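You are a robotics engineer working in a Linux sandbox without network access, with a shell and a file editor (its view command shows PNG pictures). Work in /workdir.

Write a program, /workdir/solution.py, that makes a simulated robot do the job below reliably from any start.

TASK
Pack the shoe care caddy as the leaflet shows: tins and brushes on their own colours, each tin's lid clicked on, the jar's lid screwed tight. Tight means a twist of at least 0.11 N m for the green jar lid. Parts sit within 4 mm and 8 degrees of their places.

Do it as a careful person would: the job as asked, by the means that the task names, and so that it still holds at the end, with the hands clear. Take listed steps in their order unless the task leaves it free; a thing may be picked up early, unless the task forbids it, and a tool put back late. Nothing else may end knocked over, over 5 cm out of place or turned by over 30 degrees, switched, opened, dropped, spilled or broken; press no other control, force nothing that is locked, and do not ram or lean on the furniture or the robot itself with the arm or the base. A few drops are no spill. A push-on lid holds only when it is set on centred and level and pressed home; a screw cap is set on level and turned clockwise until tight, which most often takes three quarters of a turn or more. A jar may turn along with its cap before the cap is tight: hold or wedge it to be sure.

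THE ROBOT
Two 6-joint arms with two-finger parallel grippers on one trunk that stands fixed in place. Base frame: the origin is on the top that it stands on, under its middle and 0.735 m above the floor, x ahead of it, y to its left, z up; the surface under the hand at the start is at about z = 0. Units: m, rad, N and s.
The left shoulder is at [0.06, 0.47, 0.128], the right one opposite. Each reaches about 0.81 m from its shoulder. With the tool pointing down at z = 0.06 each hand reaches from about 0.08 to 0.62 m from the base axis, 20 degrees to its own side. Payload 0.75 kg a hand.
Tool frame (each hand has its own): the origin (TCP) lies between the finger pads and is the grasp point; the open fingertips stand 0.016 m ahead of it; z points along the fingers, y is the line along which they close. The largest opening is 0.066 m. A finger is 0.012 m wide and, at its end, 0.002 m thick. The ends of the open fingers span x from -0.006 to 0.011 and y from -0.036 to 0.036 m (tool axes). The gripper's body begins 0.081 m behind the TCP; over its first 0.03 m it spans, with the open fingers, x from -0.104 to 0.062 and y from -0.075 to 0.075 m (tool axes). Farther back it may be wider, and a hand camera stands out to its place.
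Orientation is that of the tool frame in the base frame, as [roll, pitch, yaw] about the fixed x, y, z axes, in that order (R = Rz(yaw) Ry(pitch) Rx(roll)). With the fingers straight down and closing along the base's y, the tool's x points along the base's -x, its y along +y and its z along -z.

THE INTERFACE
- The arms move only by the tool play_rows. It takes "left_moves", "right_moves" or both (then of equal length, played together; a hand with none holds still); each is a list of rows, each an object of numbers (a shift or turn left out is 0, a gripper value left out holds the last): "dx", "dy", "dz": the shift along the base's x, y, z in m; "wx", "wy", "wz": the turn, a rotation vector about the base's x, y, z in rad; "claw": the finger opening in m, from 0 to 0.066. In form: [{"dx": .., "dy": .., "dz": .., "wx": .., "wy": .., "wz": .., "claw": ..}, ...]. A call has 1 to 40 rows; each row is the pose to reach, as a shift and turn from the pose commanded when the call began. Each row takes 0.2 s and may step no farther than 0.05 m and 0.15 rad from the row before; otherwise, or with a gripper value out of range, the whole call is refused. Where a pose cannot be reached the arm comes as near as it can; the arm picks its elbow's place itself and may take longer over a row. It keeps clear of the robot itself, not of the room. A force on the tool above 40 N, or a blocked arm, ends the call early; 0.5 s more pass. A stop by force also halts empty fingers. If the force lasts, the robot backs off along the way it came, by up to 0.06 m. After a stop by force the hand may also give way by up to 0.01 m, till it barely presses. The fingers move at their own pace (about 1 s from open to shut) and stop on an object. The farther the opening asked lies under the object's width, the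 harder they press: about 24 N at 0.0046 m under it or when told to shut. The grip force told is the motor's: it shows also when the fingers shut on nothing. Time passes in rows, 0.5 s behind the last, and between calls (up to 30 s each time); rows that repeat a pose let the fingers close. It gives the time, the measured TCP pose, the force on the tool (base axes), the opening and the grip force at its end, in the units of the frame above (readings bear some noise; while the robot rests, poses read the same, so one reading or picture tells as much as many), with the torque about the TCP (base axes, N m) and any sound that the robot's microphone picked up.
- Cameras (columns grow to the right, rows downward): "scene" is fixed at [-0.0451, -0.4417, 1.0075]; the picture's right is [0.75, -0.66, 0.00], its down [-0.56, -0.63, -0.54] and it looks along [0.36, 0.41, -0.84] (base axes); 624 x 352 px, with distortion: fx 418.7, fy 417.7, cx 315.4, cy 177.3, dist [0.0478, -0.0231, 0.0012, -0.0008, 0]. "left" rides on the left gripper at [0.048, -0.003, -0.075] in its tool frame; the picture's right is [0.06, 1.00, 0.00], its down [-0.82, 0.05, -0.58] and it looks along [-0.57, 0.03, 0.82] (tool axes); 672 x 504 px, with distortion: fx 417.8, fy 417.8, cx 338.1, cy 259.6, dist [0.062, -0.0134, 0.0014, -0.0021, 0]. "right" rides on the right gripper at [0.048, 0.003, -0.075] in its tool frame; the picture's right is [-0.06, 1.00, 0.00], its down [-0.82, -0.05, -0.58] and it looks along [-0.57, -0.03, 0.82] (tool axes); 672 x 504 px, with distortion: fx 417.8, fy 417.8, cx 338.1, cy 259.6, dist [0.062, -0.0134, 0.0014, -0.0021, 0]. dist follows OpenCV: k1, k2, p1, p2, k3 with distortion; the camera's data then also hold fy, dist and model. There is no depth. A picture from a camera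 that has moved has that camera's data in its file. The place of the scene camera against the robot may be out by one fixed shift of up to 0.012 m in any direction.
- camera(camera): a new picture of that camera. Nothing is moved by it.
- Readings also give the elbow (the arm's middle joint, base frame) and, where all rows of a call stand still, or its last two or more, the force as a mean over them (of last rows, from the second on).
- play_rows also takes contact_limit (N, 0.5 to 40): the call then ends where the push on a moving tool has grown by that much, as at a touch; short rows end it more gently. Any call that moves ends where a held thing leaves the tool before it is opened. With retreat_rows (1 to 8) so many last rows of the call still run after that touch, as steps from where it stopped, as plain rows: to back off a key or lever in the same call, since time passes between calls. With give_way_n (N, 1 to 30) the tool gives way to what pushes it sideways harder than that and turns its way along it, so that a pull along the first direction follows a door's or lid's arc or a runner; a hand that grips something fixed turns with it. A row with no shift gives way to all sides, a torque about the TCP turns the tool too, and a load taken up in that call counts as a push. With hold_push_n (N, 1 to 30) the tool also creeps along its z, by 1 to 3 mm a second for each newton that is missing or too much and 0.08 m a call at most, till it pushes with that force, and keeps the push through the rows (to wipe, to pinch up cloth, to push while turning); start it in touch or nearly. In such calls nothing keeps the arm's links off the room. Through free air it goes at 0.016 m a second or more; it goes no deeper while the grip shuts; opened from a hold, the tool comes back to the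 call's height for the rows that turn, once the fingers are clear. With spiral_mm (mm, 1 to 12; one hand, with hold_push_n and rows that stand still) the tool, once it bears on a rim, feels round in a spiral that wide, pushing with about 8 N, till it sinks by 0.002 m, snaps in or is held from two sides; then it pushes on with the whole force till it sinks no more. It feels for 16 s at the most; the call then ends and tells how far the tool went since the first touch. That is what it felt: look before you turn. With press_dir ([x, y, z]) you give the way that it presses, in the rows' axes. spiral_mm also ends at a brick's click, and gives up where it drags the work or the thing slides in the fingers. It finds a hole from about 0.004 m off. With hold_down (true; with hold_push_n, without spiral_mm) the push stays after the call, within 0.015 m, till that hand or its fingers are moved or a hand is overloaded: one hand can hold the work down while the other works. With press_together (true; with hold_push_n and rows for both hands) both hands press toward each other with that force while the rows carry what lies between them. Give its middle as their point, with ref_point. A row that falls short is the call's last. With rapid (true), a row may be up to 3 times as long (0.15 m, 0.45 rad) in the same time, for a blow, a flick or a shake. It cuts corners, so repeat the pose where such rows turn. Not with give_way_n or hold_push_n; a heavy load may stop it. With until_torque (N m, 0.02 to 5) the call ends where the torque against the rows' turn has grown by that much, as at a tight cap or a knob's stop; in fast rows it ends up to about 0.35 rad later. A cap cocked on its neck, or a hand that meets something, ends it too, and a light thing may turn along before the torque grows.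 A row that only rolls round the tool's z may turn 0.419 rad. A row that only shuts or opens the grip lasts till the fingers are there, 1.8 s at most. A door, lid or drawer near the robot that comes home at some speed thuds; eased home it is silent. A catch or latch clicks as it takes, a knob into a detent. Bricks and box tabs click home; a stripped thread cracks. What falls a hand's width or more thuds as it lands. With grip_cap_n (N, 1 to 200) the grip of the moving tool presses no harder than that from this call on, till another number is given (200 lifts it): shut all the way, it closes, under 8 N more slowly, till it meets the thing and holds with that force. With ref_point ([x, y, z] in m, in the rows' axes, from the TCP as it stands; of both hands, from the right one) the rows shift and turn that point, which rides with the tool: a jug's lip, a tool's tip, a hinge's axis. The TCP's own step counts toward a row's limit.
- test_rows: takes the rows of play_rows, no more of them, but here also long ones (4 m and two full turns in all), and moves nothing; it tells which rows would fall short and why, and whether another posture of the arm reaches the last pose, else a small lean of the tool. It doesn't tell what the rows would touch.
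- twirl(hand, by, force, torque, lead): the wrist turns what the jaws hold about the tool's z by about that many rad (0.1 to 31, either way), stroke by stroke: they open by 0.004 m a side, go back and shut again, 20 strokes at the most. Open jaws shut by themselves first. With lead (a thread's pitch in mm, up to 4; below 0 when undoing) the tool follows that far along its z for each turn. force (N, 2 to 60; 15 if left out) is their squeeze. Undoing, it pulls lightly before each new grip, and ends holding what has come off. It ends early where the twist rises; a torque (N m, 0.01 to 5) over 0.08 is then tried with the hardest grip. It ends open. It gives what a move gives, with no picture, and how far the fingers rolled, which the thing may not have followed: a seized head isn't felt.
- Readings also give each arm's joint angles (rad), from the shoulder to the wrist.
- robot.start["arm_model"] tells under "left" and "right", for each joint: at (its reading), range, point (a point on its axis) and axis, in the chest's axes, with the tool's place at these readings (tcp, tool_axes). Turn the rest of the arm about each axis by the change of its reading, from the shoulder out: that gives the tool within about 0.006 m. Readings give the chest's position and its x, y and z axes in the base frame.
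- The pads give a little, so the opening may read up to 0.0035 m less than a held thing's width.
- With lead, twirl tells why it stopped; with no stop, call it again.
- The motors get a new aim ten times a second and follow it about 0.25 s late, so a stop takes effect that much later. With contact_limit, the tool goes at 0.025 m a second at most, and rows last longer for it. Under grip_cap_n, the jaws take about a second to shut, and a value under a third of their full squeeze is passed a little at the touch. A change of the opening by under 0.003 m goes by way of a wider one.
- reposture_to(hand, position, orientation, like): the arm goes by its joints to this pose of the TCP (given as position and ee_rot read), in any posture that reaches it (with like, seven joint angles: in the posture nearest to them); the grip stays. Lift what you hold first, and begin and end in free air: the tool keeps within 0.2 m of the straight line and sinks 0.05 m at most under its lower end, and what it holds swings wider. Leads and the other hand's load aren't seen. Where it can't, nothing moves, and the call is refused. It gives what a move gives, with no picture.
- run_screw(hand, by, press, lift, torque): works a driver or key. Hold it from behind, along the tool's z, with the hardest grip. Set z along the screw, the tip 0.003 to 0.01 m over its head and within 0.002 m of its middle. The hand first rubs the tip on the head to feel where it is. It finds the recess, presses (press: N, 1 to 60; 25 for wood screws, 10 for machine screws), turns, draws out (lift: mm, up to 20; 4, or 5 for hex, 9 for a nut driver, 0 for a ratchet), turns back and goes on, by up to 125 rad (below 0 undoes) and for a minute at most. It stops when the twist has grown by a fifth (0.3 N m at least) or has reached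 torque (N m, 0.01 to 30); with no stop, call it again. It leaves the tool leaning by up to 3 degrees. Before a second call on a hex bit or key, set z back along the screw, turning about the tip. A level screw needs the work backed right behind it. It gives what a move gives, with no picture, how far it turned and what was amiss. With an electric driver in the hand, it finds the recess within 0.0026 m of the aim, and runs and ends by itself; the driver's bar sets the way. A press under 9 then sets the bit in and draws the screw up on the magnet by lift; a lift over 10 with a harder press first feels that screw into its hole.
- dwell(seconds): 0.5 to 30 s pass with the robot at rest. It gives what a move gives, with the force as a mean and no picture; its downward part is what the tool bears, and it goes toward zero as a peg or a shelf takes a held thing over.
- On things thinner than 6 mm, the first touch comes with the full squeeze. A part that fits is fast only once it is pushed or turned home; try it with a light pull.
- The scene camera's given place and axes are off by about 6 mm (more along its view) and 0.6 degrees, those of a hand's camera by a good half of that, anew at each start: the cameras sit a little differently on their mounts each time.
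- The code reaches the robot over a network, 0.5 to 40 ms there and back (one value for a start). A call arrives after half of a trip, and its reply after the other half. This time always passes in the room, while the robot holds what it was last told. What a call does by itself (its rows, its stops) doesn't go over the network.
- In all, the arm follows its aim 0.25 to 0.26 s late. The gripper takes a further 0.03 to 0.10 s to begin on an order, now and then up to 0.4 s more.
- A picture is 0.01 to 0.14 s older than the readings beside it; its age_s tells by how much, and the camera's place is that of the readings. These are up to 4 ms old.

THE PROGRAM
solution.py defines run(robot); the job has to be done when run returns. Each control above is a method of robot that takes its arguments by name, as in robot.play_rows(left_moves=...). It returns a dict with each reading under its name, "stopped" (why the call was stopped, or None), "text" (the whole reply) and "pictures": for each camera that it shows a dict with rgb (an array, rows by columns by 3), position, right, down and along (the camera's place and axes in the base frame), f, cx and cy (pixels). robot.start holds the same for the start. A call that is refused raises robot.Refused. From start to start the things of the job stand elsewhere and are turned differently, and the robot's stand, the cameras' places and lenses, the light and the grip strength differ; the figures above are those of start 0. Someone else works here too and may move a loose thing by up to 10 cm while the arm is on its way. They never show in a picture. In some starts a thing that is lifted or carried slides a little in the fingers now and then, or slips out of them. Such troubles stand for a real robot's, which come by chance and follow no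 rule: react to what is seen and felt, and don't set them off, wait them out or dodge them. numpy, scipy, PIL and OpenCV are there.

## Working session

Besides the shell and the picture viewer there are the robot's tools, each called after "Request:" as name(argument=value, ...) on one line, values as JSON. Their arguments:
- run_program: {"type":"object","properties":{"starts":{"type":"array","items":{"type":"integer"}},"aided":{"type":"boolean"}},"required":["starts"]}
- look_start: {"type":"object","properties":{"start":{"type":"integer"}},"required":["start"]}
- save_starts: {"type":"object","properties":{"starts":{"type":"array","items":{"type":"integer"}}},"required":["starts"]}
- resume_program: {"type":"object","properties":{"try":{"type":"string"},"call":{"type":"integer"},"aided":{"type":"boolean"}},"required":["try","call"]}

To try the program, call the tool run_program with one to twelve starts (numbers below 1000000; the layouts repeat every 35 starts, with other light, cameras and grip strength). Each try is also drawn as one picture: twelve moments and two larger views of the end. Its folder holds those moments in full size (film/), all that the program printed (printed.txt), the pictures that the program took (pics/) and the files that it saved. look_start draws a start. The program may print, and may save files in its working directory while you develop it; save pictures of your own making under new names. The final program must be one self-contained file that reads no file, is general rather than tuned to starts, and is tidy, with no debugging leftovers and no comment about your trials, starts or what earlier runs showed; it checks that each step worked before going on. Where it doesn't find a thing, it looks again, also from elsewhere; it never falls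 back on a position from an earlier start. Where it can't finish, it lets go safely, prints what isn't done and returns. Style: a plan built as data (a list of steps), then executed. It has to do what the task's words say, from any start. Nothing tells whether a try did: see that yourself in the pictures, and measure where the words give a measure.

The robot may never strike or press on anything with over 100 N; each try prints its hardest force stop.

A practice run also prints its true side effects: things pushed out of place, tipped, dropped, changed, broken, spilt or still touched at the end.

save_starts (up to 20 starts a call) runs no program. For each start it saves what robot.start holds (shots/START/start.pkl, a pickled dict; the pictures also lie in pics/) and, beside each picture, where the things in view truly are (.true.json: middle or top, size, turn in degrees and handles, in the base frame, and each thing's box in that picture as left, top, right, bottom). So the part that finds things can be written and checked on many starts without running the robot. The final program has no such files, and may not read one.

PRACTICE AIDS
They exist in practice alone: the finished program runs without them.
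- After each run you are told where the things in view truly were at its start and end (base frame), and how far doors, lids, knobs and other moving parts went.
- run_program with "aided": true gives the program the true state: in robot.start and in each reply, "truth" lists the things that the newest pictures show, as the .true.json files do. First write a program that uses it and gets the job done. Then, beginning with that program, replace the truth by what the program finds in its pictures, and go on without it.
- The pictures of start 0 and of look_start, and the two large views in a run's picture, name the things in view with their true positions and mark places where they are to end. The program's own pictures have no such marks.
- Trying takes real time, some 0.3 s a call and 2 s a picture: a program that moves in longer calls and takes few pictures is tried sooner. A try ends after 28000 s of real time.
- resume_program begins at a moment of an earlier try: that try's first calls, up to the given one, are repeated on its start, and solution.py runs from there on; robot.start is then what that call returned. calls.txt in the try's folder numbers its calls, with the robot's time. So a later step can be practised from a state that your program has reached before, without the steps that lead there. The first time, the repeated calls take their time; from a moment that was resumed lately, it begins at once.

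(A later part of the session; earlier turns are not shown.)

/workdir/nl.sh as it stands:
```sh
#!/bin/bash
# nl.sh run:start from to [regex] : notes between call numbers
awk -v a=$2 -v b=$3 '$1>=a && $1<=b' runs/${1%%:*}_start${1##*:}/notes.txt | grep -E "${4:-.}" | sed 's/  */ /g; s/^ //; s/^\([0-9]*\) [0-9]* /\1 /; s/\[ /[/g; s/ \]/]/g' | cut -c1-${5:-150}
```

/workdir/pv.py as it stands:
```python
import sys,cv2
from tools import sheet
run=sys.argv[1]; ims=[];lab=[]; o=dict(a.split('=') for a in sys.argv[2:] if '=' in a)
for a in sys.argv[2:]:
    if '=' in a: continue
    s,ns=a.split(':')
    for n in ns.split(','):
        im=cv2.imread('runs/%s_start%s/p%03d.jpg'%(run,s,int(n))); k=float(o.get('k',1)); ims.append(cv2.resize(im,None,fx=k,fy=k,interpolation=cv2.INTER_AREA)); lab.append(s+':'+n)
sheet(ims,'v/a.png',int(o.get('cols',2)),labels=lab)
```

```bash
cd /workdir && ./nl.sh 034:140 247 340 . 170 | head -70; echo; ./nl.sh 034:145 696 850 . 170 | grep -v creep
```

```text
247 refit p79 black brush cad 0.94 sh 0.97 od 0.45 move [0.2 -0.6 -2. -0.5 138.4 -1.1] 
247 STEP place beige brush
247 LEG beige brush right 9.97 from [179.3 -288.3 18.5] z [18.6 67.6 -71.4] to [-203.3 -48.4 51.7]
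250 refit p80 beige brush cad 0.00 sh 0.80 od 2.46 move [-2.5 -0.6 1.6 36. 159.5 27.6] 
252 at grip [1.4 0.3 0.5 1.4 -0.1 -3.5]
253 closed 33.10 34.00 32.80
257 held p81 beige brush cad 0.00 sh 0.61 od 1.81 move [-0.9 0.1 -0.5 5.3 2.9 -1.] 
259 held p82 beige brush cad 0.00 sh 0.63 od 1.79 move [0. -0.1 0. -2.5 -1.7 5.7] 
259 lower 6.00 miss [0.8 0.1 -5.2 4.4 5.6 -8.] arm [-0.8 0. -0.8]
261 held p83 beige brush cad 0.00 sh 0.65 od 1.89 move [-0.1 -0.2 -0.2 -2.6 -1.9 1.8] 
261 lower -1.50 miss [0.1 -1.1 -2.2 -4.5 3.3 1.4] arm [-0.1 1.1 0.]
263 held p84 beige brush cad 0.00 sh 0.64 od 1.81 move [-0.2 0.2 -0.1 5.5 4.4 -5.3] 
263 down [0.2 -1.7 1.1 -15.9 4.1 9.6]
266 refit p85 beige brush cad 0.00 sh 0.71 od 2.31 move [8.2 -0.8 -3.4 -28.6 60.9 60.7] 
266 LEG beige brush right 1.87 from [-195.2 -47.5 47.2] z [22.8 52.4 -82.1] to home
268 refit p86 beige brush cad 1.00 sh 0.53 od 1.10 move [-4. 37.7 -5.1 -98.5 79.8 -561.2] 
268 TROUBLE beige brush is not where it was
279 review p87 first dauber cad 0.98 sh 0.85 od -0.19 move [-0.1 0.2 -0.5 -0.7 5.2 2.7] 
279 review p88 second dauber cad 0.92 sh 0.86 od -0.26 move [-0.8 -0.2 -0.1 -2.9 8.8 -1.4] 
279 review p89 horn cad 0.92 sh 0.88 od -0.00 move [0.1 -0.1 0.2 -3.2 -1.6 6.6] 
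279 review p90 eraser cad 0.83 sh 0.90 od -0.11 move [0.9 -0.1 0.1 -3.4 -20.3 -0.2] 
279 review p91 stick cad 0.83 sh 0.95 od -0.14 move [-0.2 -0.3 -0.6 -5.4 3.2 5.2] 
279 review p92 black brush cad 0.92 sh 0.91 od -0.32 move [0.9 0.9 -0.4 13.4 -19.6 4.5] 
279 STEP place beige brush
288 LEG beige brush left 9.67 from [-197.8 -13.9 15.8] z [-11.2 12.1 -98.6] to [-248. 100. 15.7]
290 refit p93 beige brush cad 0.00 sh 0.84 od 2.58 move [0.5 -0.2 2. 4.5 20.9 1.3] 
292 at grip [0.8 -0.8 1.3 -5.5 -2.8 2.6]
293 closed 32.90 34.00 33.80
297 held p94 beige brush cad 0.98 sh 0.69 od 2.41 move [-0.8 0.1 0.6 -3. -8. -6.1] 
299 held p95 beige brush cad 0.95 sh 0.67 od 2.67 move [0.3 0.5 -0.2 -4.3 -4. -4.3] 
299 lower 6.00 miss [0. -2.2 -4.6 3.8 3.2 -2.6] arm [-0.4 1.7 -1.2]
301 held p96 beige brush cad 0.96 sh 0.71 od 2.70 move [-0.1 -0.3 0.1 2.2 -0.7 2.5] 
301 lower -1.50 miss [0.1 2.2 0.1 -4.7 -1.9 7.5] arm [-0.1 -2.2 0.]
304 refit p97 beige brush cad 0.99 sh 0.56 od 2.01 move [-12.6 -17.1 6.4 -81. 53.4 -191.8] 
304 LEG beige brush left 1.12 from [-260.7 80.7 22.] z [-44.6 28.4 -84.9] to home
308 refit p98 beige brush cad 0.00 sh 0.44 od 1.25 move [30.7 -21.3 -0.6 142.3 90.2 -119.9] 
308 TROUBLE beige brush is not where it was
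317 review p99 first dauber cad 0.99 sh 0.88 od -0.08 move [0.2 -0.2 -0.1 -2.7 -1.4 2.8] 
317 review p100 second dauber cad 0.92 sh 0.86 od -0.15 move [-0. -0. 0. 0.2 0.7 -0.6] 
317 review p101 horn cad 0.92 sh 0.91 od 0.01 move [-0.2 -0.4 0. -4.2 3. 2.2] 
317 review p102 eraser cad 0.82 sh 0.90 od -0.06 move [0.4 -0.1 0. -0.2 -6.9 -1.5] 
317 review p103 stick cad 0.82 sh 0.96 od -0.09 move [0. -0.1 0.1 0.1 -1.2 3.3] 
317 review p104 black brush cad 0.92 sh 0.90 od -0.49 move [0.2 -0.1 -0. -0.8 -5.6 -0.1] 
317 STEP place beige brush
322 LEG beige brush left 9.66 from [-240.6 99.8 17.2] z [16.2 -0.3 -98.7] to [-248. 160. 15.7]
324 refit p105 beige brush cad 1.00 sh 0.84 od 2.45 move [-0.4 -0.1 0.1 -0.9 -0.5 1.8] 
326 at grip [0.8 -0.2 -0.8 -1.4 -1.4 -1.5]
327 closed 32.90 34.00 33.00
330 held p106 beige brush cad 0.95 sh 0.79 od 1.93 move [1.1 0.3 -0.4 -8.2 -11.6 -11.] 
332 held p107 beige brush cad 0.94 sh 0.82 od 2.52 move [0.2 -0.1 -0. 1.4 -7.3 2.] 
332 lower 6.00 miss [-0.2 0.6 -5.8 -2.5 6. -4.4] arm [0. -0.5 -0.2]
334 held p108 beige brush cad 0.96 sh 0.79 od 2.68 move [0.1 -0.3 -0. 1. -3.5 2.3] 
334 lower -1.50 miss [-0.4 0.2 1. 2.1 5. -4.4] arm [0.4 -0.2 0.]
337 refit p109 beige brush cad 0.95 sh 0.72 od 1.80 move [-12.8 8.8 4.3 165.1 68.2 242.6] 
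337 LEG beige brush left 1.15 from [-260.4 168.5 19.] z [-44.7 -22.9 -86.5] to home
339 refit p110 beige brush cad 0.00 sh 0.26 od 1.13 move [33.2 6.4 0. 0.9 -0.6 -137.] 
339 TROUBLE beige brush is not where it was

696 refit p197 jar cad 1.00 sh 0.92 od 0.48 move [0.5 0.6 0. 1.9 -1.3 -6.3] 
696 LEG jar right 0.24 from [-195.6 -80. -0.8] z [-0. 25.8 -96.6] to home
699 refit p198 jar cad 0.99 sh 0.89 od 0.95 move [-0.5 -0.3 0. -0.3 -1.2 4.1] 
701 at grip [-0.9 -0.5 -0.7 2.4 0.8 4.9]
702 closed 43.30 44.00 33.20
705 held p199 jar cad 0.88 sh 0.96 od 1.76 move [0.2 -0.2 0.3 2.6 -4. -4.3] 
707 held p200 jar cad 0.93 sh 0.98 od 1.78 move [-0. 0. -0.1 0.1 0.3 -0.1] 
707 lower 15.00 miss [-0.3 0. -13.9 1.6 1.3 1.7] arm [0.3 -0.1 -1.]
709 held p201 jar cad 0.88 sh 0.96 od 1.81 move [0. -0.3 0.2 -6.3 -1.3 -0.4] 
709 lower 4.00 miss [0.1 0.1 -4. 4.7 1.4 -1.8] arm [-0.1 -0.1 0.]
711 held p202 jar cad 0.96 sh 0.96 od 1.92 move [-0. 0. -0. 0.1 0.7 0.3] 
711 down [0.3 0.5 -0.2 3.2 3.7 0.1]
714 refit p203 jar cad 0.95 sh 0.95 od 2.46 move [0.1 0.1 0.1 4. 5.2 0.9] 
714 STEP place jar lid
714 LEG jar lid left 2.13 from [87.7 339.7 7.9] z [-64.7 -28.6 -70.7] to home
717 refit p204 jar lid cad 0.00 sh 0.82 od 1.56 move [0.6 -0.2 -1.7 29.7 -14.7 -2.4] 
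719 at grip [-0.7 -0.2 0.4 -1.6 -2.2 1.5]
720 closed 39.40 41.00 32.80
723 held p205 jar lid cad 0.90 sh 0.98 od 2.79 move [0. 0. 0.5 -28.1 -9.5 -0.1] 
725 held p206 jar lid cad 0.93 sh 0.98 od 2.75 move [0.1 -0. -0.1 -2.5 -6.1 0.9] 
725 lower 12.50 miss [0.2 0.4 -11.2 1.5 3.9 0.] arm [-0.3 -0.4 -1.2]
727 held p207 jar lid cad 0.86 sh 1.00 od 2.77 move [0. -0. -0. -0.9 -2.5 -0.2] 
727 lower 1.50 miss [-0.4 -0. -4.2 4. 5.1 0.] arm [0.4 0. 0.]
729 held p208 jar lid cad 0.95 sh 1.00 od 2.78 move [0.1 -0. -0.1 -1.8 -5.8 0.4] 
729 down [0.1 0.5 1.9 8. 8.1 0.]
732 refit p209 jar lid cad 0.97 sh 0.89 od 2.78 move [-0.2 -1.3 -2. -10.6 8.9 8.8] 
732 STEP screw jar lid
736 refit p210 jar lid cad 0.94 sh 0.78 od 2.23 move [-0.9 1.5 0.6 -10.8 -11. -1.9] 
739 at grip [0.7 1. 0.3 0.2 1.4 -3.6]
742 twisted None 2.54 0.000 39.40 [-59.6 -114.6 76.]
745 refit p211 jar lid cad 0.91 sh 0.83 od 2.51 move [0.5 0.6 2.6 32. 18.3 9.8] 
748 refit p212 jar lid cad 0.98 sh 0.79 od 2.29 move [0.5 0. 0.3 17. -16.4 2.9] 
751 at grip [-0. -1.7 0.5 -2.3 0.6 -4.8]
754 twisted None 2.53 0.000 25.00 [-59.3 -110. 86.8]
757 refit p213 jar lid cad 0.83 sh 0.64 od 2.50 move [-0.2 -6.9 1.8 -99.6 5.1 73.8] 
761 TROUBLE jar lid is not tight
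771 review p214 first dauber cad 0.90 sh 0.91 od -0.11 move [-0. 0.1 -0.2 1.3 2.9 -0.2] 
771 review p215 second dauber cad 0.90 sh 0.87 od -0.19 move [0.1 -0. -0.3 1. 0.8 5.8] 
771 review p216 horn cad 0.90 sh 0.80 od -0.21 move [0. 0.2 -0.5 2.1 1.2 3.8] 
771 review p217 eraser cad 0.88 sh 0.94 od -0.17 move [0.4 0.3 -0.1 2.6 -6.8 2.7] 
771 review p218 stick cad 0.88 sh 0.96 od -0.25 move [-0.1 -0.2 -0.1 -4.1 2.2 0.1] 
771 review p219 black brush cad 0.90 sh 0.91 od -0.85 move [0.5 0.1 -0.1 2.4 -10.8 5.5] 
771 review p220 beige brush cad 0.88 sh 0.92 od -0.03 move [0.2 -0.3 0.3 -4.2 -6.9 -2.1] 
771 review p221 jar cad 0.88 sh 0.71 od -0.83 move [-0.1 -1.4 -1.1 -18.4 -6.2 10.1] 
771 review p222 red lid cad 0.93 sh 0.90 od -0.19 move [0.1 0.1 0.2 3.2 7.2 1.8] 
771 review p223 blue lid cad 0.93 sh 0.88 od -0.10 move [0.4 0.2 -0.2 13.2 -17.9 -2.] 
771 review p224 yellow lid cad 0.88 sh 0.90 od 0.01 move [0.6 -0.2 -0.1 -6.8 -11.9 3.5] 
771 STEP place jar lid
771 LEG jar lid right 0.26 from [-59.6 -120.3 64.3] z [-0.2 13. -99.1] to home
773 refit p225 jar lid cad 0.93 sh 0.77 od 2.55 move [-0.4 -0.8 -0.7 -133.3 -17. -33.6] 
775 at grip [-0.7 -0.1 -0.3 -5.4 3.7 -1.9]
776 closed 39.80 41.00 32.90
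779 held p226 jar lid cad 0.93 sh 0.77 od 2.35 move [0.2 -1.7 -1.8 -30.9 1.9 0.3] 
781 held p227 jar lid cad 0.98 sh 0.80 od 2.44 move [0.1 -0.2 -0.2 -3.3 0.3 -2.9] 
781 lower 12.50 miss [1.3 0.8 -10.5 9. -5.9 0.] arm [-1.4 -0.5 -1.8]
783 held p228 jar lid cad 0.85 sh 0.84 od 2.47 move [-0. 0. 0. 3.6 0.2 -0.8] 
783 lower 1.50 miss [-0.7 -1.3 -3.1 -8.4 5.2 0.] arm [0.7 1.3 0.]
785 held p229 jar lid cad 0.83 sh 0.84 od 2.41 move [-0. -0.1 -0.1 0.1 6.5 -0.8] 
785 down [-1.5 -1.5 -2.7 -13.7 1.1 0.]
787 held p230 jar lid cad 0.85 sh 0.81 od 2.38 move [-0. -0.1 0.1 -6.4 1.7 0.5] 
787 down [-1.9 -2. -2.6 -11.8 1.7 0.]
790 refit p231 jar lid cad 0.83 sh 0.72 od 2.56 move [-0.2 0.7 -0.8 10.3 -13.7 0.8] 
790 STEP screw jar lid
793 refit p232 jar lid cad 0.86 sh 0.78 od 2.49 move [-2. 0.1 -1.6 -27.8 2.2 -3.9] 
795 at grip [-0.3 0.6 -0.9 0.4 1.7 -5.6]
798 STOPPED stopped in row 12 (right hand): the torque grew by the amount asked; the commanded pose is now the measured on
802 twisted None 1.13 0.510 45.20 [-59.5 -113.6 78.2]
805 refit p233 jar lid cad 0.81 sh 0.51 od 2.63 move [-1.5 -1.5 -0.6 -5.9 -20.4 63.1] 
808 refit p234 jar lid cad 0.95 sh 0.72 od 2.78 move [-0.3 -0.5 1. -23.4 82. 57.9] 
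810 at grip [0. -0.6 0.6 -0.4 -2.1 -5.2]
813 STOPPED stopped in row 25 (right hand): the torque grew by the amount asked; the commanded pose is now the measured on
829 twisted None 2.79 0.027 37.80 [-62.8 -105. 86.7]
832 refit p235 jar lid cad 0.79 sh 0.75 od 1.99 move [-8.6 7.8 5.9 86.7 -65.5 102.2] 
836 TROUBLE jar lid is not tight
846 review p236 first dauber cad 0.87 sh 0.89 od -0.09 move [-0.1 0.1 -0.1 1.5 1.1 -1.6] 
846 review p237 second dauber cad 0.87 sh 0.83 od -0.26 move [-0.1 -0. -0. -0.1 1.2 -0.7] 
846 review p238 horn cad 0.87 sh 0.87 od -0.13 move [-0.1 0. -0.1 0.7 1.2 -0.3] 
846 review p239 eraser cad 0.87 sh 0.95 od -0.11 move [0.7 -0.1 -0. -1.2 -11.2 -1.7] 
846 review p240 stick cad 0.87 sh 0.92 od -0.44 move [0.2 0.2 -0. 2.9 -2.6 -0.1] 
846 review p241 black brush cad 0.87 sh 0.91 od -0.82 move [0.7 0. -0.2 1.8 -25.7 1.3] 
846 review p242 beige brush cad 0.87 sh 0.93 od -0.04 move [0.1 -0.1 0. -2.1 -3.1 0.] 
846 review p243 jar cad 0.89 sh 0.43 od -1.40 move [1.4 0.2 -1.8 7.9 -50.6 -24.3] 
846 review p244 red lid cad 0.93 sh 0.91 od -0.21 move [-0. 0. 0.1 2.7 2.1 -0.7] 
846 review p245 blue lid cad 0.93 sh 0.90 od -0.06 move [-0.1 0.2 0.3 1. 13.8 0.4] 
846 review p246 yellow lid cad 0.89 sh 0.92 od -0.03 move [0.1 -0.2 -0.1 -5.7 -8.1 0.6] 
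846 STEP place jar
```

```bash
cd /workdir && cat src/d_models.py
```

```text
# ---------------------------------------------------------------- what stands on the table

MAT_TOP = 8 * MM

MAT = Part('mat', slab(0, 319.3, 879.3, x=9), slab(8, 319.3, 879.3, x=9))
CADDY = Shape(
    MAT, Part('wood', slab(5, 194, 320), slab(31, 194, 320)),
    Part('wood', slab(25, 44, 320, x=75), slab(54, 44, 320, x=75)),
    mark('red', disc(31, 51.5, -59, 115)), mark('blue', disc(31, 51.5, -59, 40)),
    mark('yellow', disc(31, 51.5, -59, -35)), mark('wood', slab(31, 45.6, 45.6, 0, -59, -115)),
    mark('black', slab(31, 36.2, 114.4, 0, 11, 78)), mark('cream', slab(31, 36.2, 114.4, 0, 11, -78)),
    mark('hole', disc(54, 27.4, 75, -126)), mark('hole', slab(54, 21.4, 41.4, 0, 75, -60)),
    mark('hole', slab(54, 7.4, 24.8, 0, 75, 8)), mark('hole', disc(54, 14.2, 75, 70)),
    mark('hole', disc(54, 14.2, 75, 128)), spacing=7 * MM)
BARE_CADDY = Shape(*CADDY.parts[1:], spacing=4 * MM)
BARE_CADDY.edges = BARE_CADDY.edges[BARE_CADDY.edges[:, 2] > MAT_TOP + MM]

TABLE = Shape(Part('table', slab(-30, 802, 1205, x=-9, y=2.5), slab(0, 802, 1205, x=-9, y=2.5)), spacing=0.1)
WALLS = Shape(Part('table', slab(0, 1200, 200, y=705), slab(900, 1200, 200, y=705)),
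              Part('table', slab(0, 200, 1600, x=492), slab(900, 200, 1600, x=492)), spacing=0.2)
LEAFLET = Shape(Part('any', slab(0, 194, 422, x=284), slab(266, 8, 422, x=284)), spacing=0.05)
FOG = Shape(Part('any', slab(-200, 700, 1200, x=40), slab(0, 700, 1200, x=40)), spacing=0.2)
HAZE = Shape(Part('any', disc(-200, 320), disc(0, 320)), spacing=0.2)
POLE = Shape(Part('any', disc(0, 84), disc(650, 84), disc(650, 84, x=-200)), spacing=0.1)
PEDESTAL = Shape(Part('any', *(slab(z, *sides) for z in (0, 25) for sides in ((204, 90), (90, 204)))),
                 Part('any', disc(0, 150), disc(100, 150)), spacing=0.1)


# ---------------------------------------------------------------- the loose things

PAD = np.array([3.0, 0.0, 10.0]) * MM
LENS = np.array([48.0, 0.0, -75.0]) * MM
ROUND = 24
SPARE = 3.5  # the cost of a pinch that is kept for things that lie awkwardly
STANDOFF, TAKING, LEAVING = 0.045, 0.008, 0.004
UPRIGHT, OVERTURNED, ON_SIDE = np.eye(3), about(X, np.pi), about(X, np.pi / 2)
ON_EDGE = about(Y, np.pi / 2)


def gape(width, room):
    """How far the fingers open round a width."""
    return np.minimum(width + 2 * room, WIDE)


def foot_in_view(shape, tool):
    """The share of a held thing's lowest edge that the hand camera sees, and not end on."""
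    foot, eye = shape.edges[shape.edges[:, 2] < 1.6 * MM, :3], carry(tool, LENS[None])[0]
    rays = carry(inverse(tool), foot) - LENS
    shown = np.abs(np.arctan2(-rays[:, 0], rays[:, 2]) - 34 * DEG) < 27 * DEG
    return (shown & ~shape.hides(foot, eye) & (size(unit(eye - foot)[:, :2]) > 5 * DEG)).mean()


def hand_fits(shape, tool, width):
    """Whether the hand can shut on a thing at this pose, and back off it with the fingers a little open."""
    def room(opening, backs):
        hand = hand_balls(opening)
        return (shape.height(carry(tool @ pose(-np.outer(backs, Z)), hand[:, :3])) - hand[:, 3]).min()

    return room(width + 2 * MM, [0]) > -0.6 * MM and room(gape(width, LEAVING), np.arange(5 * MM, STANDOFF, 5 * MM)) > 2 * MM


def flipped(axis, height):
    """Half a turn about an axis through a point so many mm up a thing."""
    return shifted(pose(axes=about(axis, np.pi)) @ pose(-height * MM * Z), height * MM * Z)


class Kind:
    """A sort of thing: its shape, how many turns about its z leave it the same, how it can lie and be held.

    A pinch is a point in it (x, y and z, each one value or several), the axis along which the fingers close, the
    width there (mm) and a cost. A grip that hides its foot from the hand camera costs `unseen` more, at least.
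    Let go at a tilt of `topples`, it tips onto its foot. Turned by `flip`, it looks much the same.
    """

    def __init__(self, shape, turns, rests, pinches, topples=(), flip=None, pad=PAD, unseen=0.0):
        self.shape, self.turns, self.rests, self.topples, self.flip = shape, turns, np.array(rests), topples, flip
        self.twins = pose(axes=about(Z, np.arange(turns) * 2 * np.pi / turns))
        self.lows = (self.rests[:, None] @ axes_of(self.twins))[:, :, 2].reshape(-1, 3)
        grips = []
        for *values, closing, width, cost in pinches:
            ahead, sides = -Y if closing[2] else -Z, (closing, -closing)[:1 + (turns % 2 or closing is Z)]
            points = np.reshape(np.meshgrid(*values), (3, -1)).T * MM
            for point, side, pitch in product(points, sides, np.arange(-180, 180, 15) * DEG):
                axes = about(side, pitch) @ np.stack([np.cross(side, ahead), side, ahead], 1)
                tool = pose(point - axes @ pad, axes)
                outward = axes[:, 2] @ unit(point - shape.middle)
                if (outward < 0.1 or cost >= SPARE) and hand_fits(shape, tool, width * MM):
                    blind = (foot_in_view(shape, tool) < 0.1) * max((point[2] / 0.05) ** 2, unseen)
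                    grips.append((tool, width * MM, cost + blind, cost < SPARE))
        self.grips, self.widths, self.costs, self.usual = map(np.array, zip(*grips))


def tin(colour):
    shape = Shape(Part(colour, disc(0, 50), disc(22, 50)), mark(colour + ' wax', disc(22, 46.5)))
    return Kind(shape, ROUND, [UPRIGHT, OVERTURNED, ON_SIDE],
                [(0, 0, 18.5, Y, 50, 0), (0, 0, 4, Y, 50, 1), (0, 0, 11, Y, 50, SPARE), (0, 14, 11, Z, 22, SPARE)],
                flip=flipped(X, 11))


def tin_lid(colour):
    shape = Shape(Part(colour, disc(0, 53.6), disc(9, 53.6), disc(10, 52)),
                  mark(colour, disc(10, 46.5)), mark(colour, disc(10, 43.5)), mark(colour, disc(0, 50.6), Z), pattern=(12, 12, 1))
    return Kind(shape, ROUND, [UPRIGHT, OVERTURNED, ON_SIDE],
                [(0, 0, 8.7, Y, 53.6, 0), (0, 0, 10.5, Y, 53.6, 0.6), (0, 0, (-0.5, 1.3, 5), Y, 53.6, SPARE)],
                flip=flipped(X, 5))


def brush(back, bristles, tips):
    levels = [(18.4, 4), (19.6, 1.2), (22.5, 0.1), (28, 0.1), (31, 0.85), (33.2, 2.9), (34, 5.6)]
    shape = Shape(Part(back, *(slab(z, 120 - 2 * inset, 40 - 2 * inset, 6.6 - inset) for z, inset in levels)),
                  Part(bristles, slab(0, 111, 32.8), slab(19, 111, 32.8)), mark(tips, slab(0, 111, 32.8), Z),
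                  spacing=4 * MM, pattern=(45, 10, -1))
    return Kind(shape, 2, [UPRIGHT, OVERTURNED, ON_SIDE],
                [(0, 0, 27, Y, 40, 0), (0, 0, 10, Y, 33, 1), (0, 12, 17, Z, 34, 1), ((-36, 36), 0, 27, Y, 40, SPARE),
                 ((-36, 0, 36), 0, 4, Y, 33, SPARE), ((-36, 36), 12, 17, Z, 34, SPARE)],
                [about(X, 28 * DEG), about(Y, 40 * DEG), about(Y, 52 * DEG)], flipped(X, 17))


LABEL = np.array([[22, y, z] for y in (-17, 17) for z in (12.7, 32.7)])
JAR = Kind(Shape(Part('white', *(slab(z, 44 - 2 * inset, 44 - 2 * inset, 4 - inset)
                                 for z, inset in ((0, 3.3), (1, 1), (3.5, 0), (34.5, 0), (36.7, 1), (37.7, 3.2)))),
                 Part('white', disc(30, 34), disc(48.2, 34), disc(49, 32.4)),
                 *(mark('label', LABEL @ about(Z, k * np.pi / 2).T, about(Z, k * np.pi / 2) @ -X) for k in range(4))),
           4, [UPRIGHT, OVERTURNED, ON_SIDE],
           [(0, 0, 26, Y, 44, 0), (0, 0, 12, Y, 44, 1), ((-12, 0, 12), 0, (4, 32), Y, 44, SPARE)]
           + [(0, 0, 47, about(Z, k * np.pi / 8) @ Y, 34, 0.6) for k in range(4)], flip=flipped(X, 22.7))
JAR_LID = Kind(Shape(Part('green', disc(0, 41), disc(14, 41)), mark('green', disc(0, 35), Z), pattern=(12, 12, -1)),
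               ROUND, [UPRIGHT, OVERTURNED, ON_SIDE], [(0, 0, 10, Y, 41, 0), (0, 0, (3, 7), Y, 41, SPARE)],
               flip=flipped(X, 7), pad=PAD * Z, unseen=1.0)
STICK = Kind(Shape(Part('teal', disc(0, 26), disc(51, 26)), Part('white', disc(51, 26), disc(76, 26), disc(78, 22.8))),
             ROUND, [UPRIGHT, ON_SIDE], [(0, 0, 58, Y, 26, 0), (0, 0, (10, 36, 70), Y, 26, SPARE)])
ERASER = Kind(Shape(Part('grey', *(slab(z, 40 - 2 * inset, 20 - 2 * inset, 2 - inset)
                                   for z, inset in ((0, 1.4), (0.6, 0.4), (2, 0), (56, 0), (57.4, 0.4), (58, 1.4)))),
                    Part('purple', slab(16, 40.4, 20.4, 1.5), slab(52, 40.4, 20.4, 1.5))),
              2, [UPRIGHT, ON_SIDE, ON_EDGE],
              [(0, 0, 46, Y, 20, 0), (0, 0, 46, X, 40, 0.1), ((-11, 11), 0, (9, 29, 49), Y, 20, SPARE),
               (0, (-6, 6), (9, 29, 49), X, 40, SPARE), (0, 6, 29, Z, 58, SPARE + 1)], flip=flipped(X, 34))
DAUBER = Kind(Shape(Part('beech', disc(0, 12), disc(0.6, 13), disc(71, 13)),
                    Part('beech', disc(70.2, 12.7), disc(78, 23), disc(85, 23)),
                    Part('bristle', disc(85, 20.2), disc(102.2, 26), disc(104, 8))),
              ROUND, [UPRIGHT, about(X, 86.4 * DEG)],
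              [(0, 0, 52.5, Y, 13, 0), (0, 0, 97, Y, 25, 0.1), (0, 0, (10, 31), Y, 13, SPARE), (0, 0, 81.5, Y, 23, SPARE)])
HORN = Kind(shell('orange', 3, [(0, 11.3, 1), (40, 11.6, 1.2), (54.5, 13, 2.2), (72, 16.5, 3.9), (85, 19, 5.5),
                                (105.4, 19, 5.3), (116.2, 13.8, 2.7), (120, 7, 0.5)]),
            1, [UPRIGHT, about(X, 89 * DEG), about(X, -87.3 * DEG)],
            [(0, 0, 100, Y, 6, 0), (0, 2, 92, X, 38, 2), (0, 7.5, 92, X, 38, 2.5), (0, -7.5, 52, X, 25.5, 3),
             (0, 0, (12, 32), X, 23, SPARE), (0, -1, 12, Y, 4, SPARE)], flip=flipped(Z, 0))
BLOCK = Kind(Shape(Part('beech', slab(0, 45, 165), slab(30, 45, 165)), mark('hole', disc(30, 14.3, y=55)),
                   mark('hole', disc(30, 14.3)), mark('hole', slab(30, 7.4, 24.8, y=-55)), spacing=5 * MM),
             1, [UPRIGHT], [(0, 0, 25, X, 45, 0)])


class Thing:
    """A loose thing: where it is, if known, and where it belongs: in a pocket with this rim, or on another thing."""

    def __init__(self, name, kind, place=(0, 0, 0), rim=0, turn=0, lean=0, under=None):
        self.name, self.kind, self.shape, self.lean, self.under = name, kind, kind.shape, lean * DEG, under
        self.place, self.depth = pose(np.array(place) * MM, about(Z, turn * DEG)), (rim - place[2]) * MM
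        self.frame, self.last_seen, self.packed, self.fast = None, None, False, False

    @property
    def home(self):
        if self.under is None or not self.under.packed or self.under.frame is None:
            return self.place
        return shifted(self.place, (at(self.under.frame) - at(self.place)).clip(-MM, MM) * [1, 1, 0])

    @property
    def entry(self):
        """The pose in which it is let go: at home, or leaning away from the rack to leave the hand room."""
        return nudge(self.home, [0, 0, self.shape.high[1] * np.sin(self.lean), 0, -self.lean, 0])

    def lose(self):
        """Gives up its pose; it is to be looked for there first."""
        if self.frame is not None:
            self.last_seen = self.frame
        self.frame, self.packed, self.fast = None, False, False


def parts_list():
    jar = Thing('jar', JAR, (-59, -115, 22), 31)
    things = [Thing('block', BLOCK),
              Thing('first dauber', DAUBER, (75, 128, 22), 54), Thing('second dauber', DAUBER, (75, 70, 22), 54),
              Thing('horn', HORN, (75, 8, 22), 54, 90), Thing('eraser', ERASER, (75, -60, 22), 54, 90),
              Thing('stick', STICK, (75, -126, 22), 54),
              Thing('black brush', brush('black', 'soot', 'black'), (11, 78, 22), 31, 90, 8),
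              Thing('beige brush', brush('beech', 'tan', 'tufts'), (11, -78, 22), 31, 90, 3),
              jar, Thing('jar lid', JAR_LID, (-59, -115, 64.5), 71, under=jar)]
    for colour, y in (('red', 115), ('blue', 40), ('yellow', -35)):
        things.append(Thing(colour + ' tin', tin(colour), (-59, y, 22), 31))
        things.append(Thing(colour + ' lid', tin_lid(colour), (-59, y, 37.5), 44, under=things[-1]))
    return things
```

```bash
cd /workdir && python3 pv.py 034 140:80,85,86,93,96,97,98,105,109 cols=3 && cp v/a.png v/b.png && python3 pv.py 034 145:207,208,209,210,211,212,213,225,226,230,233,235 cols=4
```

```text
(no output)
```

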